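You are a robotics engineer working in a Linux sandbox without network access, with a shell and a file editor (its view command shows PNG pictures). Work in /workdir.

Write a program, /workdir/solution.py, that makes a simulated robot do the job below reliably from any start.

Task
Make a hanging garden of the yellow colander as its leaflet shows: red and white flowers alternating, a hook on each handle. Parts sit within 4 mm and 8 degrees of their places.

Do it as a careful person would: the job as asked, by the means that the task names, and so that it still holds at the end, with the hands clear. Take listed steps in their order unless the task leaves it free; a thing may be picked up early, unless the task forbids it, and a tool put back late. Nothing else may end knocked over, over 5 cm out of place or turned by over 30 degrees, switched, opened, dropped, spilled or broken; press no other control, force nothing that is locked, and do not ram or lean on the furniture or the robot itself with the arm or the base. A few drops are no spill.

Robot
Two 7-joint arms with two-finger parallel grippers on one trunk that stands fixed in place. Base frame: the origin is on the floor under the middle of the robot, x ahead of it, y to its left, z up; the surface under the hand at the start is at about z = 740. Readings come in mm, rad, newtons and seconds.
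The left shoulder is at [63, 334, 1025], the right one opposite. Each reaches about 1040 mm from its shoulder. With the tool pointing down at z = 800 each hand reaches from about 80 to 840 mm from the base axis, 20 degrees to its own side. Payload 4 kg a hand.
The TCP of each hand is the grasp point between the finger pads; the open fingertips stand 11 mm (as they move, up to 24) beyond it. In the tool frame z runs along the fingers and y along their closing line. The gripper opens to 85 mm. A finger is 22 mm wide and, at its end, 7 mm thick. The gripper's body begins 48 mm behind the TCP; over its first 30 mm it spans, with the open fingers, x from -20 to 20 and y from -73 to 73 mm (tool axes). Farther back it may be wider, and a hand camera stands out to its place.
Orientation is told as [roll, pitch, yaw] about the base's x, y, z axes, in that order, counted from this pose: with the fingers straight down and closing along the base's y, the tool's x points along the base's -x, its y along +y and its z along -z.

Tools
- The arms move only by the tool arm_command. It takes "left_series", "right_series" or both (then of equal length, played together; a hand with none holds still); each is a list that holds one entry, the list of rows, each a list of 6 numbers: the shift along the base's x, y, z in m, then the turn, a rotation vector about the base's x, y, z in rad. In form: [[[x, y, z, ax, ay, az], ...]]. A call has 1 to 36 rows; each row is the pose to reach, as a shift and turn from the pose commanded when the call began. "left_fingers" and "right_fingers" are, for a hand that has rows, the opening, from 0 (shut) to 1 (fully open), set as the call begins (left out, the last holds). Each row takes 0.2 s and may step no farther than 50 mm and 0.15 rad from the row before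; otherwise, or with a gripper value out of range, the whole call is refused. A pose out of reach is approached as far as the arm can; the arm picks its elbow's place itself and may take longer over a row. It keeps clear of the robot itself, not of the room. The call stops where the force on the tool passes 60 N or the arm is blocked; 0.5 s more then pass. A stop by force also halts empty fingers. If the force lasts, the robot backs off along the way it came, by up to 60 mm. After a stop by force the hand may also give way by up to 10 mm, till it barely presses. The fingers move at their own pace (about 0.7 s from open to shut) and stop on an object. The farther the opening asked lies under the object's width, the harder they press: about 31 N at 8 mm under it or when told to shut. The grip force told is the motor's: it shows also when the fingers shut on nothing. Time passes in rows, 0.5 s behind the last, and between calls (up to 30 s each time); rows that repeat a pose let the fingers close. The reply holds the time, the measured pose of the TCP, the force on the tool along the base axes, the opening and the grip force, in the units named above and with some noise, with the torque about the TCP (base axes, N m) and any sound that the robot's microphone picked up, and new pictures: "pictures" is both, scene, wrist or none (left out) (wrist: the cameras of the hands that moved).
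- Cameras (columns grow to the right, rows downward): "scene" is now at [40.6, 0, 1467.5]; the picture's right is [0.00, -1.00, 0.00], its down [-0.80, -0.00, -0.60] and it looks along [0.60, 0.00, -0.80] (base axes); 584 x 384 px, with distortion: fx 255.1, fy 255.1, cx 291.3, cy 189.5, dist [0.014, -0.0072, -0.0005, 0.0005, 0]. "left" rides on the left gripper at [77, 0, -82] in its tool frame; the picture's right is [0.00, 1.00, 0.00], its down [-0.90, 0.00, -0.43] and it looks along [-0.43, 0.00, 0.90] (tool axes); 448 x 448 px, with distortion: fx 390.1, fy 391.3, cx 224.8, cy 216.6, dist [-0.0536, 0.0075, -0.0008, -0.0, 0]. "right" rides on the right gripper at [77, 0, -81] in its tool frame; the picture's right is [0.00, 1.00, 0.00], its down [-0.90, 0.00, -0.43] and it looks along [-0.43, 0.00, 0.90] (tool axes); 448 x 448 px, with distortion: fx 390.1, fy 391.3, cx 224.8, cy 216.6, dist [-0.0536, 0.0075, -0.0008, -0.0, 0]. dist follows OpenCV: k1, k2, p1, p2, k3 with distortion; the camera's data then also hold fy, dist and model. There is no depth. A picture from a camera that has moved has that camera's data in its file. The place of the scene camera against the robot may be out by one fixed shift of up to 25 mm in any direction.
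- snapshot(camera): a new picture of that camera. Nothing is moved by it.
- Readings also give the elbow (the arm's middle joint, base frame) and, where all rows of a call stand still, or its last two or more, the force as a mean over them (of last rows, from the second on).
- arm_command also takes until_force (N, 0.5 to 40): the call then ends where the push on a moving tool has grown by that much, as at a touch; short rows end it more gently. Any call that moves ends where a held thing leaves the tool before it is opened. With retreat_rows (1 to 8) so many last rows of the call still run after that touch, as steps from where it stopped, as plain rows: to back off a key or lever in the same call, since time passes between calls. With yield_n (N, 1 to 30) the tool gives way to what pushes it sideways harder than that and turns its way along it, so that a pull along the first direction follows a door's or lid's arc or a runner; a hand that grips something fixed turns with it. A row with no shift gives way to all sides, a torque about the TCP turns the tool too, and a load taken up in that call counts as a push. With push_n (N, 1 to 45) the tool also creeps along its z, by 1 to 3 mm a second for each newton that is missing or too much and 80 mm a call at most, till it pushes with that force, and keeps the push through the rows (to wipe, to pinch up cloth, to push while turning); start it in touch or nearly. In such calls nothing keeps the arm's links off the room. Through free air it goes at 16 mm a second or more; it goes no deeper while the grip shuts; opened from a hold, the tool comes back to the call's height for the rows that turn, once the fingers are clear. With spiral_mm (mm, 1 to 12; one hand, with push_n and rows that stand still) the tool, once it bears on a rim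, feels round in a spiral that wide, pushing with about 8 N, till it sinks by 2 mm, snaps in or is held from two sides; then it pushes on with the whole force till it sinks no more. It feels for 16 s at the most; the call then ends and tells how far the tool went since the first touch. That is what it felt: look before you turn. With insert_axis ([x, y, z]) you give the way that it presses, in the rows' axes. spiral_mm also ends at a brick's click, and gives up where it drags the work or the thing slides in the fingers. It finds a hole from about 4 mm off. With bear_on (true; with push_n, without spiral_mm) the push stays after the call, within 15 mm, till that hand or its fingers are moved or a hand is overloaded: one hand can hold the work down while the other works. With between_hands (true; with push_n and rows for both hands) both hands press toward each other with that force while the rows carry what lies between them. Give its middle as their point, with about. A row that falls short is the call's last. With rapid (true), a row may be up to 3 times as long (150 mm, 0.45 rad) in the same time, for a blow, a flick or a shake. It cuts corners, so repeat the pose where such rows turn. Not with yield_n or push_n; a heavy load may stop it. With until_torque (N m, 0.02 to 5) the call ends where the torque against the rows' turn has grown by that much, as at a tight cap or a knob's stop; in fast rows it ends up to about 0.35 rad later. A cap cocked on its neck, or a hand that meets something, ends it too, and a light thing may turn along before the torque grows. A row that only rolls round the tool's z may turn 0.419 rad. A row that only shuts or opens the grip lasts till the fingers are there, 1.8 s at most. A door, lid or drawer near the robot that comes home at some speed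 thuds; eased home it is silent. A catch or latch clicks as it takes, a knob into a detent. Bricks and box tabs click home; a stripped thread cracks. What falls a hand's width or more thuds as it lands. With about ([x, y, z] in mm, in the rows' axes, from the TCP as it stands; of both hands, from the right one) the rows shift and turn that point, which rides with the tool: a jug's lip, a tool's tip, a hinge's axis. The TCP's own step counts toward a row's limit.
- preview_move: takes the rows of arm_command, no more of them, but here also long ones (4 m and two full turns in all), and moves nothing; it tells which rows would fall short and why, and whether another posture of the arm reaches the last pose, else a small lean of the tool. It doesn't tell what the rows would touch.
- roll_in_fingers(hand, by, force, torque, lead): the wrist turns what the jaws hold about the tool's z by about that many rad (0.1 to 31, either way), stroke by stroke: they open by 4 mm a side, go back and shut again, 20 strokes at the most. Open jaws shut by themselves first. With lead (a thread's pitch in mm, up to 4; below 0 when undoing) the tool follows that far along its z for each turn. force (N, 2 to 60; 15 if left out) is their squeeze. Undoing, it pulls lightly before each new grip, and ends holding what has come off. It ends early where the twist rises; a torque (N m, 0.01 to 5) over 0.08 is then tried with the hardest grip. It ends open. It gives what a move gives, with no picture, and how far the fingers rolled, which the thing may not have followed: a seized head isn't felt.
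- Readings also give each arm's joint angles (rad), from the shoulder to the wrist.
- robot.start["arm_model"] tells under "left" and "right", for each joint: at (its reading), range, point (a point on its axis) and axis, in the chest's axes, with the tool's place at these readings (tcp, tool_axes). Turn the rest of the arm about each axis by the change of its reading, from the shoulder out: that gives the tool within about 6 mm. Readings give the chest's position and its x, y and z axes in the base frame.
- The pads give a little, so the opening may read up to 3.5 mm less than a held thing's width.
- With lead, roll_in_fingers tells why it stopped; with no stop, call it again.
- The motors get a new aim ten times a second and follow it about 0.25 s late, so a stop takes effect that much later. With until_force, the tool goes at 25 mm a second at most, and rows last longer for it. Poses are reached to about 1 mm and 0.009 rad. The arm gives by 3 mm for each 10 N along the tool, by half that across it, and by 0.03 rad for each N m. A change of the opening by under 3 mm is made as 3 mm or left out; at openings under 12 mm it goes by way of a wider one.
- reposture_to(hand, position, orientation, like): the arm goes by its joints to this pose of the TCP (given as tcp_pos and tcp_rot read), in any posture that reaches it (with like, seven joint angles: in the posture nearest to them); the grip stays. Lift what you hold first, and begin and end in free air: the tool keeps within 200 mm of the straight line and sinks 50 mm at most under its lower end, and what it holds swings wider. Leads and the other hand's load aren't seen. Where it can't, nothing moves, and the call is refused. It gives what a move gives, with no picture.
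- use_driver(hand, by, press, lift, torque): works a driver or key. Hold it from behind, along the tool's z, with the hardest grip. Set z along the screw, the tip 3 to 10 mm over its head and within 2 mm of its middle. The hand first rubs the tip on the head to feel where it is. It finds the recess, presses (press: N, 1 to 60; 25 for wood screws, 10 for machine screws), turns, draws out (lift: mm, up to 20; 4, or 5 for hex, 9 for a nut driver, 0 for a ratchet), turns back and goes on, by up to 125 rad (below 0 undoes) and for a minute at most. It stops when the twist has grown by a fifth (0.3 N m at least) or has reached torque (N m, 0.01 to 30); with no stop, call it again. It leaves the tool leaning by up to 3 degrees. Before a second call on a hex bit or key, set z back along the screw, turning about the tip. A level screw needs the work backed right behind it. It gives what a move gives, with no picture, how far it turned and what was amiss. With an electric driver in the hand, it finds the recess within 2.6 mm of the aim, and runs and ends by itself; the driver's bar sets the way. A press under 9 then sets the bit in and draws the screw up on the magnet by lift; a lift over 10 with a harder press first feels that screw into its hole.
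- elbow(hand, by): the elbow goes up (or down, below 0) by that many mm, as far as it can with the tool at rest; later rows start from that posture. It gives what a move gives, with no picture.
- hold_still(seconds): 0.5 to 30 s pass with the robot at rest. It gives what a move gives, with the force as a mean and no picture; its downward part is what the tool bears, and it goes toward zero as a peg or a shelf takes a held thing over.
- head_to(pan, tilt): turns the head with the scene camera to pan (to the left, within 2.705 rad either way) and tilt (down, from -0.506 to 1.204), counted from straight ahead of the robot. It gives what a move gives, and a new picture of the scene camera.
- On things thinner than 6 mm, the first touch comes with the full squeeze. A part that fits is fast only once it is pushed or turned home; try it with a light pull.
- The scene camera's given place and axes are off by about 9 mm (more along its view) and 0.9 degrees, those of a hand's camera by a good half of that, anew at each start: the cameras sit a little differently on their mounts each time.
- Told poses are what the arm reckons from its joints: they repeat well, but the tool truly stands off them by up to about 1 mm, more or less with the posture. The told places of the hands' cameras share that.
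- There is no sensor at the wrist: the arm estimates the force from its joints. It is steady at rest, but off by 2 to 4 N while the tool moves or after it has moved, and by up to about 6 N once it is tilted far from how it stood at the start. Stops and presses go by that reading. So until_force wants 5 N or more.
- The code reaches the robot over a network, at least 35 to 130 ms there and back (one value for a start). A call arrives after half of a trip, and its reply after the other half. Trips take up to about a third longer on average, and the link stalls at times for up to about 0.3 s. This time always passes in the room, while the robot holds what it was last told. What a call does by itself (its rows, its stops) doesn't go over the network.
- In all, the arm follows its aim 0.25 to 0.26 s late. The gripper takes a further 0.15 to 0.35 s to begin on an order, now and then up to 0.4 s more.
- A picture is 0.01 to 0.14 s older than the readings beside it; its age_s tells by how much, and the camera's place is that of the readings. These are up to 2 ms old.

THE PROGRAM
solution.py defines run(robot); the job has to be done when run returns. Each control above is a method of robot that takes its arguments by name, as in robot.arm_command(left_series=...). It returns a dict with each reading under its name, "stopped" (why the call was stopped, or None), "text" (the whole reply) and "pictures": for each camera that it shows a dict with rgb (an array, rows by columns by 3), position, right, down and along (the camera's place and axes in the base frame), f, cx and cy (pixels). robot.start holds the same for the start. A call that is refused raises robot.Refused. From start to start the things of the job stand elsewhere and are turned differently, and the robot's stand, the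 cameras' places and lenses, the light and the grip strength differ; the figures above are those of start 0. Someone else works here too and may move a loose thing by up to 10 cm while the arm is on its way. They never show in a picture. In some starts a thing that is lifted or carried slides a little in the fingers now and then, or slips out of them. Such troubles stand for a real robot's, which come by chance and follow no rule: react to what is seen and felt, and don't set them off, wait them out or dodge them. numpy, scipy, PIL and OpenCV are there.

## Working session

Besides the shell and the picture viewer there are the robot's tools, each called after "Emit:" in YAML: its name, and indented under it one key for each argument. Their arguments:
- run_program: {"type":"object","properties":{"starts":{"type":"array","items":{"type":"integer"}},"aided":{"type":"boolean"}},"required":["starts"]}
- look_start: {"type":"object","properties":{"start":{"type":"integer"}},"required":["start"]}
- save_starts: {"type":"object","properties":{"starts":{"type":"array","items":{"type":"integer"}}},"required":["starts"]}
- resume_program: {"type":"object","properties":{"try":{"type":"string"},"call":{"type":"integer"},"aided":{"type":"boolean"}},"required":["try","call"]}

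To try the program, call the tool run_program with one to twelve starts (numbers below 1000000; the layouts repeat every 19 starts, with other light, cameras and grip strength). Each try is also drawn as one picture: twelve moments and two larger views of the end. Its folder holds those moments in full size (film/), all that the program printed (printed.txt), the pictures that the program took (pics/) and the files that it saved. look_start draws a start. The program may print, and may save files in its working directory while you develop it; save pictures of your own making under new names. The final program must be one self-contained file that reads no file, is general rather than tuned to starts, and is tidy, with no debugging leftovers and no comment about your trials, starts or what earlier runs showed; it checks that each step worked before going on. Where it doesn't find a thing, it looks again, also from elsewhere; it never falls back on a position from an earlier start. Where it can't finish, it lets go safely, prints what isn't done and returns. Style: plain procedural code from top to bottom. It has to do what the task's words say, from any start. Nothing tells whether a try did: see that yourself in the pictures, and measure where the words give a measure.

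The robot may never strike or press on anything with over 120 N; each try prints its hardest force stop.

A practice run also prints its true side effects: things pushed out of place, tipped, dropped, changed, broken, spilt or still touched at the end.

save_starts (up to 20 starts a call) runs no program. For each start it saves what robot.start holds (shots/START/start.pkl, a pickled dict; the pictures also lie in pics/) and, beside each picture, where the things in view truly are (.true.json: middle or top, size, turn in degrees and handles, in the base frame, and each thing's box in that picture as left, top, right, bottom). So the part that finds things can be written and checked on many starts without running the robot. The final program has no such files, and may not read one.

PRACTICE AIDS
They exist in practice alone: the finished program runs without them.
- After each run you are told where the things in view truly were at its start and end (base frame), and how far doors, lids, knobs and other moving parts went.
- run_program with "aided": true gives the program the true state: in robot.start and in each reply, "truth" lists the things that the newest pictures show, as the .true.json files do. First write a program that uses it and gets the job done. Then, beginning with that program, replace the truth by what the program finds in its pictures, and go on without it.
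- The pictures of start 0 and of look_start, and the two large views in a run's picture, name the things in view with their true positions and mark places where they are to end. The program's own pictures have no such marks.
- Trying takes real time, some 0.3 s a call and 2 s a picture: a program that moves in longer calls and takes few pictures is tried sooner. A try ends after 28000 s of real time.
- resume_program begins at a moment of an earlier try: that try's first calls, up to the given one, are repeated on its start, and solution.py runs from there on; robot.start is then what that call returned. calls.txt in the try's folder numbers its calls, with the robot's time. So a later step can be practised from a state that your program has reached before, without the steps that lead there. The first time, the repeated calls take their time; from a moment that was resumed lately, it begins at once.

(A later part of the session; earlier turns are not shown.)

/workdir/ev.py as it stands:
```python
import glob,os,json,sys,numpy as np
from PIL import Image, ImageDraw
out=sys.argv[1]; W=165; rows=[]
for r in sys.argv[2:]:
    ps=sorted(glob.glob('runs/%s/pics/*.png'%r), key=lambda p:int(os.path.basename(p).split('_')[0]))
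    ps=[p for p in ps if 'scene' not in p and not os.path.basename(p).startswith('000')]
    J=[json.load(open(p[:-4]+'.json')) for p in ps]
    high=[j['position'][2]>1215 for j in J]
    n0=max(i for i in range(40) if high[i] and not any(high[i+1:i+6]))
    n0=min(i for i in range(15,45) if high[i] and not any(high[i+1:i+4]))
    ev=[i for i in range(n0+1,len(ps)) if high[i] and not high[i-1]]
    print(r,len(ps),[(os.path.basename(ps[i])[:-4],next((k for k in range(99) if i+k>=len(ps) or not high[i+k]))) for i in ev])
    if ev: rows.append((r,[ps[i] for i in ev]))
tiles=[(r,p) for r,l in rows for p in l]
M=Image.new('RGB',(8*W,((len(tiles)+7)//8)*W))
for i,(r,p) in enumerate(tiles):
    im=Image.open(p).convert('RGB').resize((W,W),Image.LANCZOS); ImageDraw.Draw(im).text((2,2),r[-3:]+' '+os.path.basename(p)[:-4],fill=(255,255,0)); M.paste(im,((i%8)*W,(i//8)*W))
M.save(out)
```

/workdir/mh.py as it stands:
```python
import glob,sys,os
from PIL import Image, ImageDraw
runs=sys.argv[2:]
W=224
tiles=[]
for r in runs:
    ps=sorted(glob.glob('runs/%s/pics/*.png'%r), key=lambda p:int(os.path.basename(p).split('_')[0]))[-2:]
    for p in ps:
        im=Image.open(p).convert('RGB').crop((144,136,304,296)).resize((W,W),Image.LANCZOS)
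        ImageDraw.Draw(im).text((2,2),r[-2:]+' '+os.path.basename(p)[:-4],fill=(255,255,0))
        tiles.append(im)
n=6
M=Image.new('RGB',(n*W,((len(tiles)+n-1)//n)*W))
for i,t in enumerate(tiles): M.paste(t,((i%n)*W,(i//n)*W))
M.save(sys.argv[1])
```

Emit:
run_program:
  starts: [206,216,217,218,219,220,221,222,223,224,225,226]

```text
start 206: the program ran to its end; ended at 1327 s after 795 calls; force stops 0; side effects: none; picture: runs/099_start206/film.png
truly, at the start (base frame, mm): yellow colander middle [506.0, 252.0, 805.0], turned -8.0 degrees; blue cup stopper middle [720.0, 427.0, 756.0], turned -107.0 degrees; cork pot disc middle [546.0, 545.0, 751.0], turned 89.0 degrees; clay watering cup middle [717.0, 258.0, 780.0], turned 64.0 degrees; round drain pad middle [714.0, 350.0, 750.0], turned 95.0 degrees; white flower plug middle [639.0, -340.0, 788.0], turned 14.0 degrees; red flower plug middle [582.0, -97.0, 788.0], turned 0.0 degrees; little clay pot middle [511.0, -178.0, 767.0], turned -139.0 degrees; white flower plug middle [744.0, -388.0, 788.0], turned -175.0 degrees; little clay pot middle [550.0, 6.0, 767.0], turned -78.0 degrees; red flower plug middle [736.0, -193.0, 788.0], turned 103.0 degrees; little clay pot middle [709.0, -51.0, 767.0], turned -110.0 degrees; large steel hook middle [831.0, -120.0, 770.0], turned -66.0 degrees; little clay pot middle [619.0, -171.0, 767.0], turned 168.0 degrees; red flower plug middle [439.0, -62.0, 788.0], turned -140.0 degrees; little clay pot middle [700.0, 33.0, 767.0], turned 80.0 degrees
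truly, at the end (base frame, mm): yellow colander middle [506.0, 252.0, 805.0], turned -8.0 degrees; blue cup stopper middle [507.0, 252.0, 911.0], turned -128.0 degrees; cork pot disc middle [506.0, 253.0, 875.0], turned 52.0 degrees; clay watering cup middle [506.0, 252.0, 864.0], turned 63.0 degrees; white flower plug middle [446.0, 299.0, 882.0], turned 25.0 degrees; red flower plug middle [567.0, 205.0, 882.0], turned 73.0 degrees; little clay pot middle [435.0, 223.0, 857.0], turned -129.0 degrees; white flower plug middle [496.0, 177.0, 882.0], turned -85.0 degrees; little clay pot middle [578.0, 282.0, 857.0], turned -48.0 degrees; red flower plug middle [517.0, 329.0, 882.0], turned 134.0 degrees; little clay pot middle [567.0, 205.0, 857.0], turned -138.0 degrees; large steel hook middle [372.0, 271.0, 845.0], turned 173.0 degrees; little clay pot middle [495.0, 176.0, 857.0], turned -164.0 degrees; red flower plug middle [436.0, 223.0, 882.0], turned -140.0 degrees; little clay pot middle [446.0, 300.0, 857.0], turned 88.0 degrees; little clay pot middle [517.0, 329.0, 857.0], turned 63.0 degrees
The hanging garden is finished.

start 216: the program ran to its end; ended at 1105 s after 677 calls; force stops 0; side effects: none; picture: runs/099_start216/film.png
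truly, at the start (base frame, mm): yellow colander middle [547.0, 54.0, 805.0], turned -93.0 degrees; blue cup stopper middle [746.0, 103.0, 756.0], turned -177.0 degrees; cork pot disc middle [490.0, 434.0, 751.0], turned -114.0 degrees; clay watering cup middle [768.0, 336.0, 780.0], turned 55.0 degrees; round drain pad middle [820.0, 501.0, 750.0], turned -61.0 degrees; white flower plug middle [564.0, -351.0, 788.0], turned 18.0 degrees; red flower plug middle [388.0, -291.0, 788.0], turned -176.0 degrees; little clay pot middle [372.0, -156.0, 767.0], turned 156.0 degrees; white flower plug middle [665.0, -511.0, 788.0], turned -90.0 degrees; little clay pot middle [740.0, 22.0, 767.0], turned 65.0 degrees; red flower plug middle [627.0, -256.0, 788.0], turned -140.0 degrees; little clay pot middle [822.0, -319.0, 767.0], turned 43.0 degrees; large steel hook middle [731.0, -266.0, 770.0], turned -104.0 degrees; little clay pot middle [613.0, -162.0, 767.0], turned 91.0 degrees; red flower plug middle [407.0, -452.0, 788.0], turned 122.0 degrees; little clay pot middle [738.0, -147.0, 767.0], turned -103.0 degrees
truly, at the end (base frame, mm): yellow colander middle [547.0, 54.0, 805.0], turned -93.0 degrees; blue cup stopper middle [548.0, 55.0, 911.0], turned -119.0 degrees; cork pot disc middle [547.0, 54.0, 875.0], turned -153.0 degrees; clay watering cup middle [547.0, 54.0, 864.0], turned 24.0 degrees; white flower plug middle [590.0, 120.0, 882.0], turned 27.0 degrees; red flower plug middle [506.0, -9.0, 882.0], turned -165.0 degrees; little clay pot middle [512.0, 124.0, 857.0], turned -104.0 degrees; white flower plug middle [581.0, -15.0, 882.0], turned 26.0 degrees; little clay pot middle [506.0, -9.0, 857.0], turned 33.0 degrees; red flower plug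 middle [512.0, 124.0, 882.0], turned -160.0 degrees; little clay pot middle [582.0, -15.0, 857.0], turned 155.0 degrees; large steel hook middle [539.0, -83.0, 845.0], turned -92.0 degrees; little clay pot middle [471.0, 59.0, 857.0], turned 153.0 degrees; red flower plug middle [625.0, 51.0, 882.0], turned 100.0 degrees; little clay pot middle [590.0, 119.0, 857.0], turned -3.0 degrees; little clay pot middle [624.0, 51.0, 857.0], turned 113.0 degrees
The hanging garden is finished.

start 217: the program ran to its end; ended at 1095 s after 678 calls; force stops 0; side effects: none; picture: runs/099_start217/film.png
truly, at the start (base frame, mm): yellow colander middle [565.0, 90.0, 805.0], turned -92.0 degrees; blue cup stopper middle [752.0, 276.0, 756.0], turned 129.0 degrees; cork pot disc middle [523.0, 412.0, 751.0], turned -21.0 degrees; clay watering cup middle [735.0, 355.0, 780.0], turned 94.0 degrees; round drain pad middle [758.0, 522.0, 750.0], turned -2.0 degrees; white flower plug middle [415.0, -329.0, 788.0], turned -79.0 degrees; red flower plug middle [812.0, -382.0, 788.0], turned 75.0 degrees; little clay pot middle [332.0, -206.0, 767.0], turned -111.0 degrees; white flower plug middle [684.0, -451.0, 788.0], turned -173.0 degrees; little clay pot middle [539.0, -229.0, 767.0], turned -173.0 degrees; red flower plug middle [639.0, -340.0, 788.0], turned -58.0 degrees; little clay pot middle [445.0, -140.0, 767.0], turned -162.0 degrees; large steel hook middle [733.0, -220.0, 770.0], turned -103.0 degrees; little clay pot middle [702.0, -108.0, 767.0], turned 78.0 degrees; red flower plug middle [893.0, -284.0, 788.0], turned -49.0 degrees; little clay pot middle [519.0, -312.0, 767.0], turned 169.0 degrees
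truly, at the end (base frame, mm): yellow colander middle [565.0, 90.0, 805.0], turned -92.0 degrees; blue cup stopper middle [566.0, 91.0, 911.0], turned 100.0 degrees; cork pot disc middle [565.0, 89.0, 875.0], turned -32.0 degrees; clay watering cup middle [565.0, 90.0, 864.0], turned 67.0 degrees; white flower plug middle [489.0, 91.0, 882.0], turned -69.0 degrees; red flower plug middle [643.0, 86.0, 882.0], turned 135.0 degrees; little clay pot middle [524.0, 23.0, 857.0], turned -6.0 degrees; white flower plug middle [607.0, 155.0, 882.0], turned -155.0 degrees; little clay pot middle [602.0, 20.0, 857.0], turned -93.0 degrees; red flower plug middle [530.0, 158.0, 882.0], turned -87.0 degrees; little clay pot middle [530.0, 157.0, 857.0], turned -60.0 degrees; large steel hook middle [560.0, -47.0, 845.0], turned -92.0 degrees; little clay pot middle [607.0, 154.0, 857.0], turned 158.0 degrees; red flower plug middle [525.0, 24.0, 882.0], turned 12.0 degrees; little clay pot middle [488.0, 92.0, 857.0], turned 180.0 degrees; little clay pot middle [642.0, 86.0, 857.0], turned -154.0 degrees
The hanging garden is finished.

start 218: the program ran to its end; ended at 1151 s after 686 calls; force stops 0; side effects: none; picture: runs/099_start218/film.png
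truly, at the start (base frame, mm): yellow colander middle [510.0, -134.0, 805.0], turned 165.0 degrees; blue cup stopper middle [884.0, 152.0, 756.0], turned 153.0 degrees; cork pot disc middle [478.0, 232.0, 751.0], turned -65.0 degrees; clay watering cup middle [828.0, 326.0, 780.0], turned -173.0 degrees; round drain pad middle [707.0, 273.0, 750.0], turned -86.0 degrees; white flower plug middle [694.0, -576.0, 788.0], turned -95.0 degrees; red flower plug middle [497.0, -471.0, 788.0], turned -44.0 degrees; little clay pot middle [837.0, -508.0, 767.0], turned -78.0 degrees; white flower plug middle [592.0, -560.0, 788.0], turned -80.0 degrees; little clay pot middle [639.0, -341.0, 767.0], turned 96.0 degrees; red flower plug middle [416.0, -600.0, 788.0], turned -135.0 degrees; little clay pot middle [387.0, -356.0, 767.0], turned 15.0 degrees; large steel hook middle [734.0, -361.0, 770.0], turned -94.0 degrees; little clay pot middle [726.0, -685.0, 767.0], turned -120.0 degrees; red flower plug middle [689.0, -503.0, 788.0], turned -87.0 degrees; little clay pot middle [607.0, -433.0, 767.0], turned 42.0 degrees
truly, at the end (base frame, mm): yellow colander middle [412.0, -113.0, 805.0], turned 165.0 degrees; blue cup stopper middle [411.0, -115.0, 911.0], turned 115.0 degrees; cork pot disc middle [412.0, -114.0, 875.0], turned -135.0 degrees; clay watering cup middle [412.0, -114.0, 864.0], turned 136.0 degrees; white flower plug middle [394.0, -190.0, 882.0], turned 25.0 degrees; red flower plug middle [432.0, -40.0, 882.0], turned 96.0 degrees; little clay pot middle [338.0, -135.0, 857.0], turned -30.0 degrees; white flower plug middle [357.0, -62.0, 882.0], turned -90.0 degrees; little clay pot middle [357.0, -61.0, 857.0], turned -101.0 degrees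; red flower plug middle [467.0, -169.0, 882.0], turned 24.0 degrees; little clay pot middle [393.0, -190.0, 857.0], turned 74.0 degrees; large steel hook middle [543.0, -149.0, 845.0], turned -15.0 degrees; little clay pot middle [466.0, -169.0, 857.0], turned -151.0 degrees; red flower plug middle [338.0, -135.0, 882.0], turned -49.0 degrees; little clay pot middle [431.0, -40.0, 857.0], turned 142.0 degrees; little clay pot middle [485.0, -94.0, 857.0], turned -156.0 degrees
The hanging garden is finished.

start 219: the program ran to its end; ended at 1064 s after 669 calls; force stops 0; side effects: none; picture: runs/099_start219/film.png
truly, at the start (base frame, mm): yellow colander middle [525.0, -61.0, 805.0], turned -180.0 degrees; blue cup stopper middle [462.0, 189.0, 756.0], turned -86.0 degrees; cork pot disc middle [811.0, 294.0, 751.0], turned 81.0 degrees; clay watering cup middle [558.0, 404.0, 780.0], turned -52.0 degrees; round drain pad middle [729.0, 50.0, 750.0], turned -70.0 degrees; white flower plug middle [665.0, -608.0, 788.0], turned 140.0 degrees; red flower plug middle [481.0, -244.0, 788.0], turned 99.0 degrees; little clay pot middle [516.0, -629.0, 767.0], turned 93.0 degrees; white flower plug middle [331.0, -315.0, 788.0], turned 147.0 degrees; little clay pot middle [591.0, -236.0, 767.0], turned -113.0 degrees; red flower plug middle [631.0, -400.0, 788.0], turned -105.0 degrees; little clay pot middle [461.0, -510.0, 767.0], turned 141.0 degrees; large steel hook middle [734.0, -283.0, 770.0], turned -103.0 degrees; little clay pot middle [545.0, -374.0, 767.0], turned 66.0 degrees; red flower plug middle [758.0, -542.0, 788.0], turned -103.0 degrees; little clay pot middle [754.0, -626.0, 767.0], turned 1.0 degrees
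truly, at the end (base frame, mm): yellow colander middle [525.0, -61.0, 805.0], turned -180.0 degrees; blue cup stopper middle [526.0, -63.0, 911.0], turned -107.0 degrees; cork pot disc middle [526.0, -62.0, 875.0], turned 60.0 degrees; clay watering cup middle [526.0, -61.0, 864.0], turned -151.0 degrees; white flower plug middle [593.0, -101.0, 882.0], turned 103.0 degrees; red flower plug middle [459.0, -25.0, 882.0], turned 60.0 degrees; little clay pot middle [592.0, -100.0, 857.0], turned 73.0 degrees; white flower plug middle [461.0, -102.0, 882.0], turned 98.0 degrees; little clay pot middle [460.0, -25.0, 857.0], turned 136.0 degrees; red flower plug middle [527.0, -140.0, 882.0], turned -26.0 degrees; little clay pot middle [526.0, -140.0, 857.0], turned -119.0 degrees; large steel hook middle [388.0, -64.0, 845.0], turned -179.0 degrees; little clay pot middle [525.0, 15.0, 857.0], turned -177.0 degrees; red flower plug middle [593.0, -23.0, 882.0], turned -53.0 degrees; little clay pot middle [460.0, -101.0, 857.0], turned 80.0 degrees; little clay pot middle [592.0, -23.0, 857.0], turned -40.0 degrees
The hanging garden is finished.

start 220: the program ran to its end; ended at 1079 s after 681 calls; force stops 0; side effects: none; picture: runs/099_start220/film.png
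truly, at the start (base frame, mm): yellow colander middle [473.0, 114.0, 805.0], turned 175.0 degrees; blue cup stopper middle [759.0, 601.0, 756.0], turned 86.0 degrees; cork pot disc middle [479.0, 402.0, 751.0], turned -12.0 degrees; clay watering cup middle [761.0, 430.0, 780.0], turned -130.0 degrees; round drain pad middle [689.0, 318.0, 750.0], turned 138.0 degrees; white flower plug middle [837.0, -352.0, 788.0], turned 145.0 degrees; red flower plug middle [480.0, -493.0, 788.0], turned -23.0 degrees; little clay pot middle [428.0, -321.0, 767.0], turned 98.0 degrees; white flower plug middle [723.0, -293.0, 788.0], turned 68.0 degrees; little clay pot middle [544.0, -97.0, 767.0], turned -66.0 degrees; red flower plug middle [588.0, -449.0, 788.0], turned -2.0 degrees; little clay pot middle [375.0, -73.0, 767.0], turned -28.0 degrees; large steel hook middle [696.0, -123.0, 770.0], turned -82.0 degrees; little clay pot middle [566.0, -354.0, 767.0], turned 106.0 degrees; red flower plug middle [533.0, -255.0, 788.0], turned -66.0 degrees; little clay pot middle [811.0, -246.0, 767.0], turned -128.0 degrees
truly, at the end (base frame, mm): yellow colander middle [472.0, 114.0, 805.0], turned 175.0 degrees; blue cup stopper middle [473.0, 114.0, 911.0], turned 36.0 degrees; cork pot disc middle [473.0, 114.0, 875.0], turned -66.0 degrees; clay watering cup middle [473.0, 113.0, 864.0], turned -173.0 degrees; white flower plug middle [543.0, 148.0, 882.0], turned -146.0 degrees; red flower plug middle [536.0, 69.0, 882.0], turned 117.0 degrees; little clay pot middle [410.0, 159.0, 857.0], turned 79.0 degrees; white flower plug middle [410.0, 158.0, 882.0], turned 48.0 degrees; little clay pot middle [543.0, 147.0, 857.0], turned -16.0 degrees; red flower plug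 middle [403.0, 84.0, 882.0], turned 39.0 degrees; little clay pot middle [480.0, 191.0, 857.0], turned -41.0 degrees; large steel hook middle [609.0, 100.0, 845.0], turned -5.0 degrees; little clay pot middle [403.0, 83.0, 857.0], turned 173.0 degrees; red flower plug middle [480.0, 192.0, 882.0], turned 55.0 degrees; little clay pot middle [465.0, 38.0, 857.0], turned -59.0 degrees; little clay pot middle [535.0, 68.0, 857.0], turned 144.0 degrees
The hanging garden is finished.

start 221: the program ran to its end; ended at 1071 s after 657 calls; force stops 0; side effects: none; picture: runs/099_start221/film.png
truly, at the start (base frame, mm): yellow colander middle [544.0, -33.0, 805.0], turned -90.0 degrees; blue cup stopper middle [754.0, 174.0, 756.0], turned 9.0 degrees; cork pot disc middle [432.0, 281.0, 751.0], turned 174.0 degrees; clay watering cup middle [735.0, 409.0, 780.0], turned 178.0 degrees; round drain pad middle [753.0, 290.0, 750.0], turned -14.0 degrees; white flower plug middle [889.0, -385.0, 788.0], turned 39.0 degrees; red flower plug middle [393.0, -401.0, 788.0], turned -24.0 degrees; little clay pot middle [370.0, -549.0, 767.0], turned -58.0 degrees; white flower plug middle [482.0, -504.0, 788.0], turned 152.0 degrees; little clay pot middle [669.0, -483.0, 767.0], turned 143.0 degrees; red flower plug middle [718.0, -186.0, 788.0], turned 77.0 degrees; little clay pot middle [455.0, -294.0, 767.0], turned -134.0 degrees; large steel hook middle [759.0, -408.0, 770.0], turned -92.0 degrees; little clay pot middle [651.0, -302.0, 767.0], turned -91.0 degrees; red flower plug middle [680.0, -619.0, 788.0], turned 52.0 degrees; little clay pot middle [486.0, -613.0, 767.0], turned 175.0 degrees
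truly, at the end (base frame, mm): yellow colander middle [544.0, -33.0, 805.0], turned -90.0 degrees; blue cup stopper middle [544.0, -33.0, 911.0], turned -1.0 degrees; cork pot disc middle [544.0, -33.0, 875.0], turned 150.0 degrees; clay watering cup middle [545.0, -34.0, 864.0], turned 129.0 degrees; white flower plug middle [468.0, -33.0, 882.0], turned 35.0 degrees; red flower plug middle [507.0, -100.0, 882.0], turned 15.0 degrees; little clay pot middle [506.0, 33.0, 857.0], turned -69.0 degrees; white flower plug middle [583.0, 34.0, 882.0], turned -168.0 degrees; little clay pot middle [622.0, -33.0, 857.0], turned 132.0 degrees; red flower plug middle [623.0, -33.0, 882.0], turned 28.0 degrees; little clay pot middle [583.0, -100.0, 857.0], turned -33.0 degrees; large steel hook middle [544.0, -170.0, 845.0], turned -90.0 degrees; little clay pot middle [583.0, 34.0, 857.0], turned -31.0 degrees; red flower plug middle [506.0, 33.0, 882.0], turned 41.0 degrees; little clay pot middle [467.0, -33.0, 857.0], turned -127.0 degrees; little clay pot middle [507.0, -100.0, 857.0], turned -45.0 degrees
The hanging garden is finished.

start 222: the program ran to its end; ended at 1076 s after 675 calls; force stops 0; side effects: none; picture: runs/099_start222/film.png
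truly, at the start (base frame, mm): yellow colander middle [588.0, -21.0, 805.0], turned -77.0 degrees; blue cup stopper middle [842.0, 270.0, 756.0], turned -118.0 degrees; cork pot disc middle [557.0, 298.0, 751.0], turned 89.0 degrees; clay watering cup middle [743.0, 300.0, 780.0], turned -100.0 degrees; round drain pad middle [784.0, 441.0, 750.0], turned -36.0 degrees; white flower plug middle [783.0, -515.0, 788.0], turned -173.0 degrees; red flower plug middle [847.0, -341.0, 788.0], turned 18.0 degrees; little clay pot middle [522.0, -541.0, 767.0], turned 171.0 degrees; white flower plug middle [416.0, -454.0, 788.0], turned 146.0 degrees; little clay pot middle [560.0, -292.0, 767.0], turned -91.0 degrees; red flower plug middle [521.0, -411.0, 788.0], turned -25.0 degrees; little clay pot middle [395.0, -338.0, 767.0], turned -99.0 degrees; large steel hook middle [762.0, -318.0, 770.0], turned -90.0 degrees; little clay pot middle [703.0, -234.0, 767.0], turned 174.0 degrees; red flower plug middle [630.0, -372.0, 788.0], turned -88.0 degrees; little clay pot middle [601.0, -527.0, 767.0], turned -90.0 degrees
truly, at the end (base frame, mm): yellow colander middle [588.0, -21.0, 805.0], turned -77.0 degrees; blue cup stopper middle [589.0, -21.0, 911.0], turned -133.0 degrees; cork pot disc middle [588.0, -22.0, 875.0], turned 43.0 degrees; clay watering cup middle [588.0, -21.0, 864.0], turned -131.0 degrees; white flower plug middle [641.0, -78.0, 882.0], turned -86.0 degrees; red flower plug middle [536.0, 33.0, 882.0], turned -14.0 degrees; little clay pot middle [535.0, 33.0, 857.0], turned 155.0 degrees; white flower plug middle [610.0, 53.0, 882.0], turned -85.0 degrees; little clay pot middle [640.0, -78.0, 857.0], turned -156.0 degrees; red flower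 plug middle [663.0, -3.0, 882.0], turned 45.0 degrees; little clay pot middle [565.0, -95.0, 857.0], turned -40.0 degrees; little clay pot middle [610.0, 54.0, 857.0], turned -106.0 degrees; red flower plug middle [565.0, -95.0, 882.0], turned -26.0 degrees; little clay pot middle [664.0, -3.0, 857.0], turned -52.0 degrees; little clay pot middle [513.0, -41.0, 857.0], turned -7.0 degrees; white flower plug middle [514.0, -41.0, 882.0], turned -66.0 degrees
The hanging garden is finished.

start 223: the program ran to its end; ended at 1257 s after 769 calls; force stops 0; side effects: none; picture: runs/099_start223/film.png
truly, at the start (base frame, mm): yellow colander middle [547.0, 20.0, 805.0], turned 157.0 degrees; blue cup stopper middle [746.0, 312.0, 756.0], turned 39.0 degrees; cork pot disc middle [450.0, 348.0, 751.0], turned 105.0 degrees; clay watering cup middle [717.0, 398.0, 780.0], turned 44.0 degrees; round drain pad middle [920.0, 374.0, 750.0], turned -57.0 degrees; white flower plug middle [585.0, -509.0, 788.0], turned -178.0 degrees; red flower plug middle [502.0, -313.0, 788.0], turned -80.0 degrees; little clay pot middle [397.0, -322.0, 767.0], turned 147.0 degrees; white flower plug middle [636.0, -297.0, 788.0], turned -141.0 degrees; little clay pot middle [830.0, -477.0, 767.0], turned -12.0 degrees; red flower plug middle [924.0, -330.0, 788.0], turned -39.0 degrees; little clay pot middle [493.0, -197.0, 767.0], turned -102.0 degrees; large steel hook middle [768.0, -281.0, 770.0], turned -96.0 degrees; little clay pot middle [684.0, -214.0, 767.0], turned -88.0 degrees; red flower plug middle [494.0, -462.0, 788.0], turned 28.0 degrees; little clay pot middle [383.0, -428.0, 767.0], turned -97.0 degrees
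truly, at the end (base frame, mm): yellow colander middle [544.0, 23.0, 805.0], turned 157.0 degrees; blue cup stopper middle [543.0, 22.0, 911.0], turned 1.0 degrees; cork pot disc middle [543.0, 23.0, 875.0], turned 36.0 degrees; clay watering cup middle [543.0, 23.0, 864.0], turned -6.0 degrees; white flower plug middle [620.0, 31.0, 882.0], turned -110.0 degrees; red flower plug middle [574.0, 94.0, 882.0], turned 33.0 degrees; little clay pot middle [588.0, -40.0, 857.0], turned -105.0 degrees; white flower plug middle [513.0, -48.0, 882.0], turned -90.0 degrees; little clay pot middle [619.0, 31.0, 857.0], turned 10.0 degrees; red flower plug middle [467.0, 14.0, 882.0], turned -32.0 degrees; little clay pot middle [574.0, 93.0, 857.0], turned -29.0 degrees; large steel hook middle [417.0, 76.0, 845.0], turned 158.0 degrees; little clay pot middle [512.0, -48.0, 857.0], turned -58.0 degrees; red flower plug middle [589.0, -39.0, 882.0], turned 157.0 degrees; little clay pot middle [497.0, 84.0, 857.0], turned -116.0 degrees; little clay pot middle [466.0, 13.0, 857.0], turned -128.0 degrees
The hanging garden is finished.

start 224: the program ran to its end; ended at 1486 s after 866 calls; force stops 0; side effects: none; picture: runs/099_start224/film.png
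truly, at the start (base frame, mm): yellow colander middle [528.0, -10.0, 805.0], turned -178.0 degrees; blue cup stopper middle [647.0, 284.0, 756.0], turned -152.0 degrees; cork pot disc middle [432.0, 315.0, 751.0], turned 65.0 degrees; clay watering cup middle [740.0, 301.0, 780.0], turned -18.0 degrees; round drain pad middle [771.0, 441.0, 750.0], turned 166.0 degrees; white flower plug middle [849.0, -383.0, 788.0], turned -64.0 degrees; red flower plug middle [391.0, -256.0, 788.0], turned -177.0 degrees; little clay pot middle [546.0, -338.0, 767.0], turned -111.0 degrees; white flower plug middle [306.0, -242.0, 788.0], turned -157.0 degrees; little clay pot middle [552.0, -192.0, 767.0], turned -67.0 degrees; red flower plug middle [601.0, -520.0, 788.0], turned -28.0 degrees; little clay pot middle [631.0, -384.0, 767.0], turned -1.0 degrees; large steel hook middle [783.0, -319.0, 770.0], turned -93.0 degrees; little clay pot middle [542.0, -422.0, 767.0], turned 86.0 degrees; red flower plug middle [650.0, -248.0, 788.0], turned -145.0 degrees; little clay pot middle [313.0, -440.0, 767.0], turned -116.0 degrees
truly, at the end (base frame, mm): yellow colander middle [528.0, -10.0, 805.0], turned -178.0 degrees; blue cup stopper middle [528.0, -13.0, 911.0], turned 179.0 degrees; cork pot disc middle [528.0, -11.0, 875.0], turned 63.0 degrees; clay watering cup middle [528.0, -12.0, 864.0], turned -48.0 degrees; white flower plug middle [525.0, 65.0, 882.0], turned -105.0 degrees; red flower plug middle [532.0, -89.0, 882.0], turned -78.0 degrees; little clay pot middle [532.0, -89.0, 857.0], turned -28.0 degrees; white flower plug middle [463.0, -54.0, 882.0], turned -56.0 degrees; little clay pot middle [596.0, -48.0, 857.0], turned -165.0 degrees; red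 flower plug middle [594.0, 30.0, 882.0], turned 20.0 degrees; little clay pot middle [524.0, 65.0, 857.0], turned 117.0 degrees; large steel hook middle [391.0, -16.0, 845.0], turned -178.0 degrees; little clay pot middle [458.0, 24.0, 857.0], turned 123.0 degrees; red flower plug middle [459.0, 24.0, 882.0], turned -166.0 degrees; little clay pot middle [462.0, -54.0, 857.0], turned 30.0 degrees; little clay pot middle [593.0, 30.0, 857.0], turned 2.0 degrees
The hanging garden is finished.

start 225: the program ran to its end; ended at 1357 s after 793 calls; force stops 0; side effects: none; picture: runs/099_start225/film.png
truly, at the start (base frame, mm): yellow colander middle [506.0, 252.0, 805.0], turned -8.0 degrees; blue cup stopper middle [720.0, 427.0, 756.0], turned -107.0 degrees; cork pot disc middle [546.0, 545.0, 751.0], turned 89.0 degrees; clay watering cup middle [717.0, 258.0, 780.0], turned 64.0 degrees; round drain pad middle [714.0, 351.0, 750.0], turned 95.0 degrees; white flower plug middle [639.0, -340.0, 788.0], turned 14.0 degrees; red flower plug middle [582.0, -96.0, 788.0], turned 0.0 degrees; little clay pot middle [511.0, -177.0, 767.0], turned -139.0 degrees; white flower plug middle [744.0, -388.0, 788.0], turned -175.0 degrees; little clay pot middle [550.0, 6.0, 767.0], turned -78.0 degrees; red flower plug middle [736.0, -193.0, 788.0], turned 103.0 degrees; little clay pot middle [709.0, -51.0, 767.0], turned -110.0 degrees; large steel hook middle [831.0, -120.0, 770.0], turned -66.0 degrees; little clay pot middle [619.0, -171.0, 767.0], turned 169.0 degrees; red flower plug middle [440.0, -62.0, 788.0], turned -140.0 degrees; little clay pot middle [700.0, 33.0, 767.0], turned 80.0 degrees
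truly, at the end (base frame, mm): yellow colander middle [506.0, 252.0, 805.0], turned -8.0 degrees; blue cup stopper middle [508.0, 251.0, 911.0], turned -128.0 degrees; cork pot disc middle [506.0, 252.0, 875.0], turned 52.0 degrees; clay watering cup middle [506.0, 251.0, 864.0], turned 64.0 degrees; white flower plug middle [446.0, 298.0, 882.0], turned 25.0 degrees; red flower plug middle [567.0, 204.0, 882.0], turned 72.0 degrees; little clay pot middle [435.0, 222.0, 857.0], turned -129.0 degrees; white flower plug middle [496.0, 174.0, 882.0], turned -85.0 degrees; little clay pot middle [578.0, 281.0, 857.0], turned -48.0 degrees; red flower plug middle [517.0, 328.0, 882.0], turned 133.0 degrees; little clay pot middle [567.0, 205.0, 857.0], turned -138.0 degrees; large steel hook middle [370.0, 270.0, 845.0], turned 173.0 degrees; little clay pot middle [496.0, 175.0, 857.0], turned -165.0 degrees; red flower plug middle [435.0, 222.0, 882.0], turned -141.0 degrees; little clay pot middle [445.0, 299.0, 857.0], turned 77.0 degrees; little clay pot middle [516.0, 328.0, 857.0], turned 66.0 degrees
The hanging garden is finished.

start 226: the program ran to its end; ended at 1062 s after 659 calls; force stops 0; side effects: none; picture: runs/099_start226/film.png
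truly, at the start (base frame, mm): yellow colander middle [439.0, -29.0, 805.0], turned 178.0 degrees; blue cup stopper middle [697.0, 15.0, 756.0], turned -13.0 degrees; cork pot disc middle [514.0, 320.0, 751.0], turned 124.0 degrees; clay watering cup middle [815.0, 321.0, 780.0], turned 21.0 degrees; round drain pad middle [824.0, 414.0, 750.0], turned 39.0 degrees; white flower plug middle [833.0, -498.0, 788.0], turned 7.0 degrees; red flower plug middle [403.0, -467.0, 788.0], turned -116.0 degrees; little clay pot middle [551.0, -230.0, 767.0], turned -66.0 degrees; white flower plug middle [479.0, -538.0, 788.0], turned 170.0 degrees; little clay pot middle [561.0, -421.0, 767.0], turned -22.0 degrees; red flower plug middle [646.0, -445.0, 788.0], turned -155.0 degrees; little clay pot middle [451.0, -223.0, 767.0], turned -2.0 degrees; large steel hook middle [763.0, -307.0, 770.0], turned -101.0 degrees; little clay pot middle [888.0, -334.0, 767.0], turned -33.0 degrees; red flower plug middle [432.0, -363.0, 788.0], turned -68.0 degrees; little clay pot middle [644.0, -84.0, 767.0], turned -71.0 degrees
truly, at the end (base frame, mm): yellow colander middle [439.0, -29.0, 805.0], turned 178.0 degrees; blue cup stopper middle [441.0, -30.0, 911.0], turned -3.0 degrees; cork pot disc middle [440.0, -29.0, 875.0], turned 58.0 degrees; clay watering cup middle [440.0, -29.0, 864.0], turned -19.0 degrees; white flower plug middle [508.0, 8.0, 882.0], turned 46.0 degrees; red flower plug middle [505.0, -70.0, 882.0], turned 33.0 degrees; little clay pot middle [442.0, 49.0, 857.0], turned 35.0 degrees; white flower plug middle [374.0, 10.0, 882.0], turned 178.0 degrees; little clay pot middle [508.0, 7.0, 857.0], turned 18.0 degrees; red flower plug middle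 [441.0, 49.0, 882.0], turned -15.0 degrees; little clay pot middle [374.0, 11.0, 857.0], turned -60.0 degrees; large steel hook middle [304.0, -24.0, 845.0], turned 177.0 degrees; little clay pot middle [438.0, -105.0, 857.0], turned 16.0 degrees; red flower plug middle [373.0, -66.0, 882.0], turned -28.0 degrees; little clay pot middle [372.0, -66.0, 857.0], turned -143.0 degrees; little clay pot middle [505.0, -71.0, 857.0], turned 117.0 degrees
The hanging garden is finished.
```

```bash
cd /workdir && cmp solution.py final_099.py && echo same; R="099_start206 099_start216 099_start217 099_start218 099_start219 099_start220 099_start221 099_start222 099_start223 099_start224 099_start225 099_start226"; ls -d */099_* 2>/dev/null | head -20; python mh.py /tmp/h.png $R 2>&1 | tail -20; python ev.py /tmp/a.png $R 2>&1 | tail -60
```

```text
same
runs/099_start206
runs/099_start216
runs/099_start217
runs/099_start218
runs/099_start219
runs/099_start220
runs/099_start221
runs/099_start222
runs/099_start223
runs/099_start224
runs/099_start225
runs/099_start226
099_start206 136 [('252_left', 1), ('842_right', 1)]
099_start216 129 [('164_right', 1), ('717_right', 1)]
099_start217 130 [('160_right', 1), ('719_right', 1)]
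099_start218 133 [('733_right', 1)]
099_start219 127 [('717_right', 1)]
099_start220 132 [('595_left', 1), ('726_right', 1)]
099_start221 127 [('501_right', 1), ('697_right', 1)]
099_start222 130 [('714_right', 1)]
099_start223 151 [('215_left', 1), ('226_left', 1), ('320_right', 1), ('811_right', 1)]
099_start224 142 [('173_left', 1), ('920_right', 1)]
099_start225 133 [('841_right', 1)]
099_start226 127 [('705_right', 1)]
```

View /tmp/h.png

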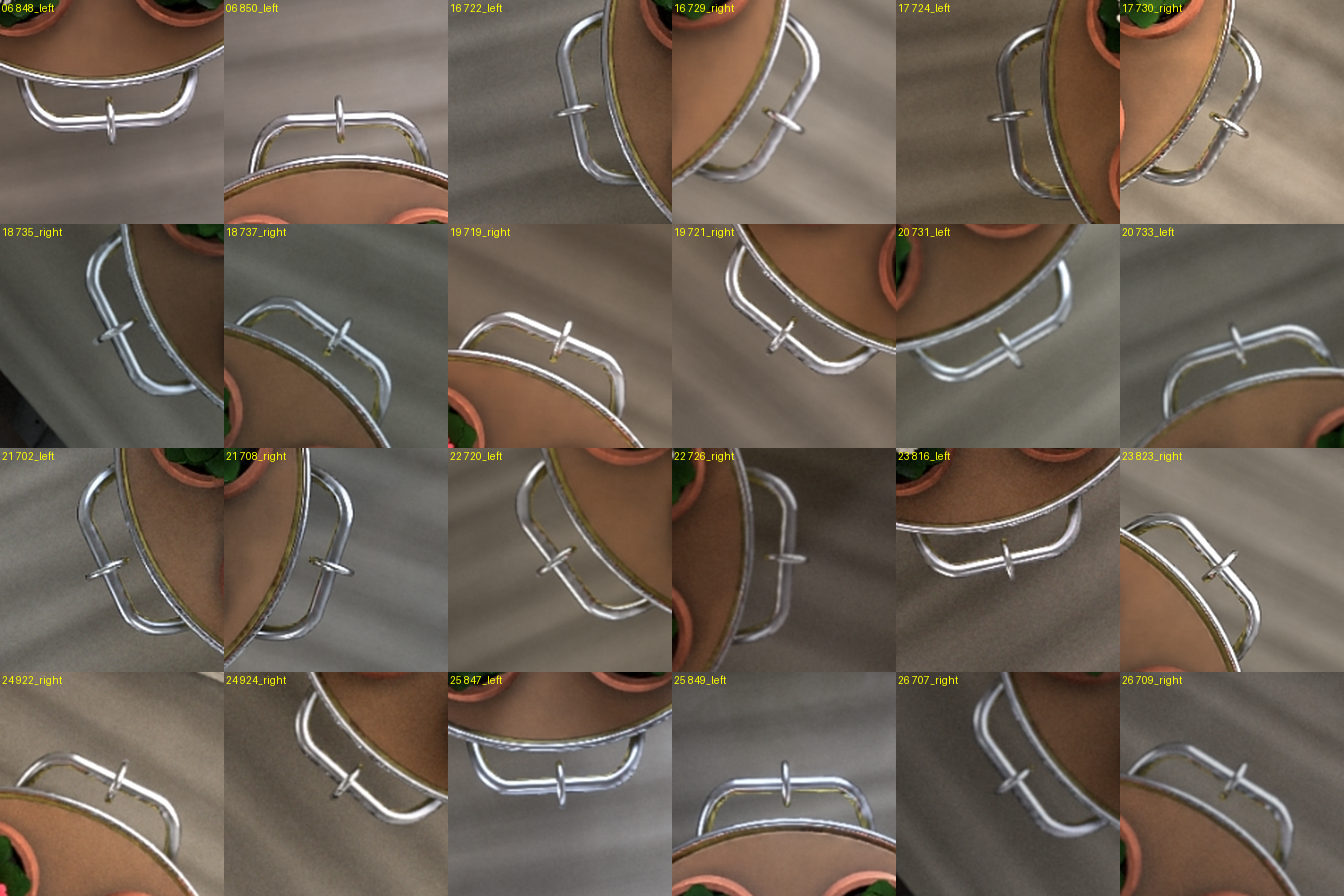

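View /tmp/a.png

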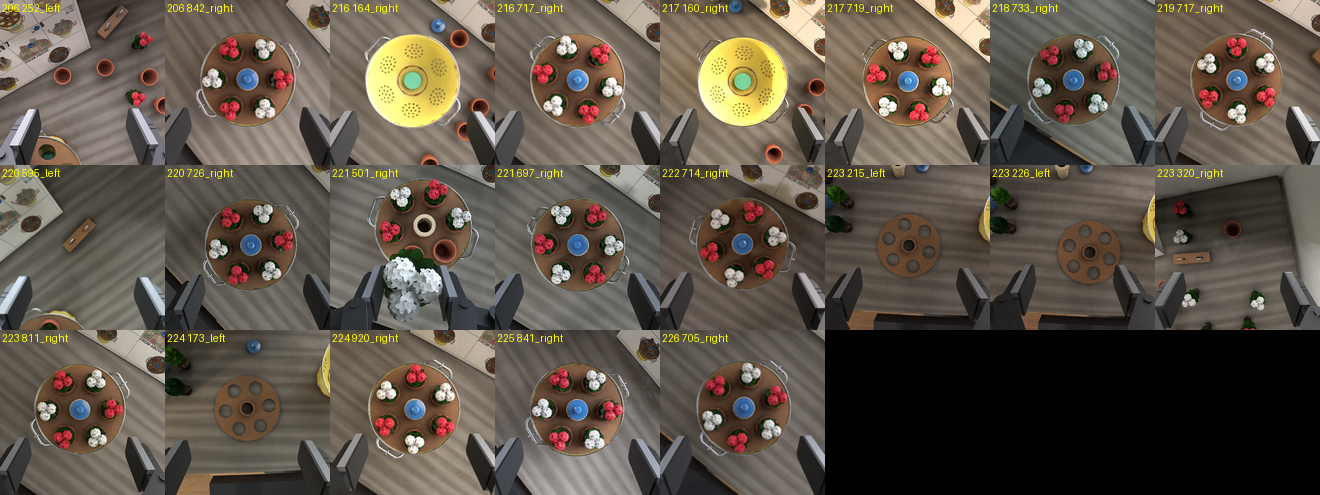

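```bash
cd /workdir && cat ev.py | head -50; ls runs/099_start223; for s in 206 216 217 218 219 220 221 222 223 224 225 226; do echo "== $s"; head -c 600 runs/099_start$s/printed.txt; done
```

```text
import glob,os,json,sys,numpy as np
from PIL import Image, ImageDraw
out=sys.argv[1]; W=165; rows=[]
for r in sys.argv[2:]:
    ps=sorted(glob.glob('runs/%s/pics/*.png'%r), key=lambda p:int(os.path.basename(p).split('_')[0]))
    ps=[p for p in ps if 'scene' not in p and not os.path.basename(p).startswith('000')]
    J=[json.load(open(p[:-4]+'.json')) for p in ps]
    high=[j['position'][2]>1215 for j in J]
    n0=max(i for i in range(40) if high[i] and not any(high[i+1:i+6]))
    n0=min(i for i in range(15,45) if high[i] and not any(high[i+1:i+4]))
    ev=[i for i in range(n0+1,len(ps)) if high[i] and not high[i-1]]
    print(r,len(ps),[(os.path.basename(ps[i])[:-4],next((k for k in range(99) if i+k>=len(ps) or not high[i+k]))) for i in ev])
    if ev: rows.append((r,[ps[i] for i in ev]))
tiles=[(r,p) for r,l in rows for p in l]
M=Image.new('RGB',(8*W,((len(tiles)+7)//8)*W))
for i,(r,p) in enumerate(tiles):
    im=Image.open(p).convert('RGB').resize((W,W),Image.LANCZOS); ImageDraw.Draw(im).text((2,2),r[-3:]+' '+os.path.basename(p)[:-4],fill=(255,255,0)); M.paste(im,((i%8)*W,(i//8)*W))
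M.save(out)
calls.txt
film
film.png
pics
printed.txt
solution.py
== 206
The hanging garden is finished.
== 216
The hanging garden is finished.
== 217
The hanging garden is finished.
== 218
The hanging garden is finished.
== 219
The hanging garden is finished.
== 220
The hanging garden is finished.
== 221
The hanging garden is finished.
== 222
The hanging garden is finished.
== 223
The hanging garden is finished.
== 224
The hanging garden is finished.
== 225
The hanging garden is finished.
== 226
The hanging garden is finished.
```

```bash
cd /workdir && cat rng2.py; python rng2.py /tmp/b.png 099_start206:225:275 099_start220:570:615 099_start221:480:520; python rng2.py /tmp/c.png 099_start223:190:240 099_start223:295:340 099_start224:150:195; python rng2.py /tmp/d.png 099_start216:140:180 099_start217:140:180; for s in 206 216 217 218 219 220 221 222 223 224 225 226; do echo "== $s $(wc -l < runs/099_start$s/calls.txt) $(grep -ci -E 'thud|left the|slid' runs/099_start$s/calls.txt)"; done; sed -n 1,5p runs/099_start223/calls.txt | cut -c1-200
```

```text
import glob,os,sys
from PIL import Image, ImageDraw
W=260; N=5; tiles=[]
for a in sys.argv[2:]:
    r,lo,hi=a.split(':')
    ps=sorted(glob.glob('runs/%s/pics/*.png'%r), key=lambda p:int(os.path.basename(p).split('_')[0]))
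    tiles+=[(r,p) for p in ps if int(lo)<=int(os.path.basename(p).split('_')[0])<=int(hi)]
M=Image.new('RGB',(N*W,((len(tiles)+N-1)//N)*W))
for i,(r,p) in enumerate(tiles):
    im=Image.open(p).convert('RGB').resize((W,W),Image.LANCZOS); ImageDraw.Draw(im).text((2,2),r[-3:]+' '+os.path.basename(p)[:-4],fill=(255,255,0)); M.paste(im,((i%N)*W,(i//N)*W))
M.save(sys.argv[1]); print(len(tiles))
26
28
14
== 206 791 0
== 216 677 0
== 217 678 0
== 218 685 0
== 219 669 0
== 220 681 0
== 221 657 0
== 222 674 0
== 223 769 0
== 224 862 0
== 225 789 0
== 226 659 0
1 3.2 s reposture_to
2 6.5 s reposture_to
3 10.6 s reposture_to
4 15.1 s reposture_to
5 16.3 s head_to
```

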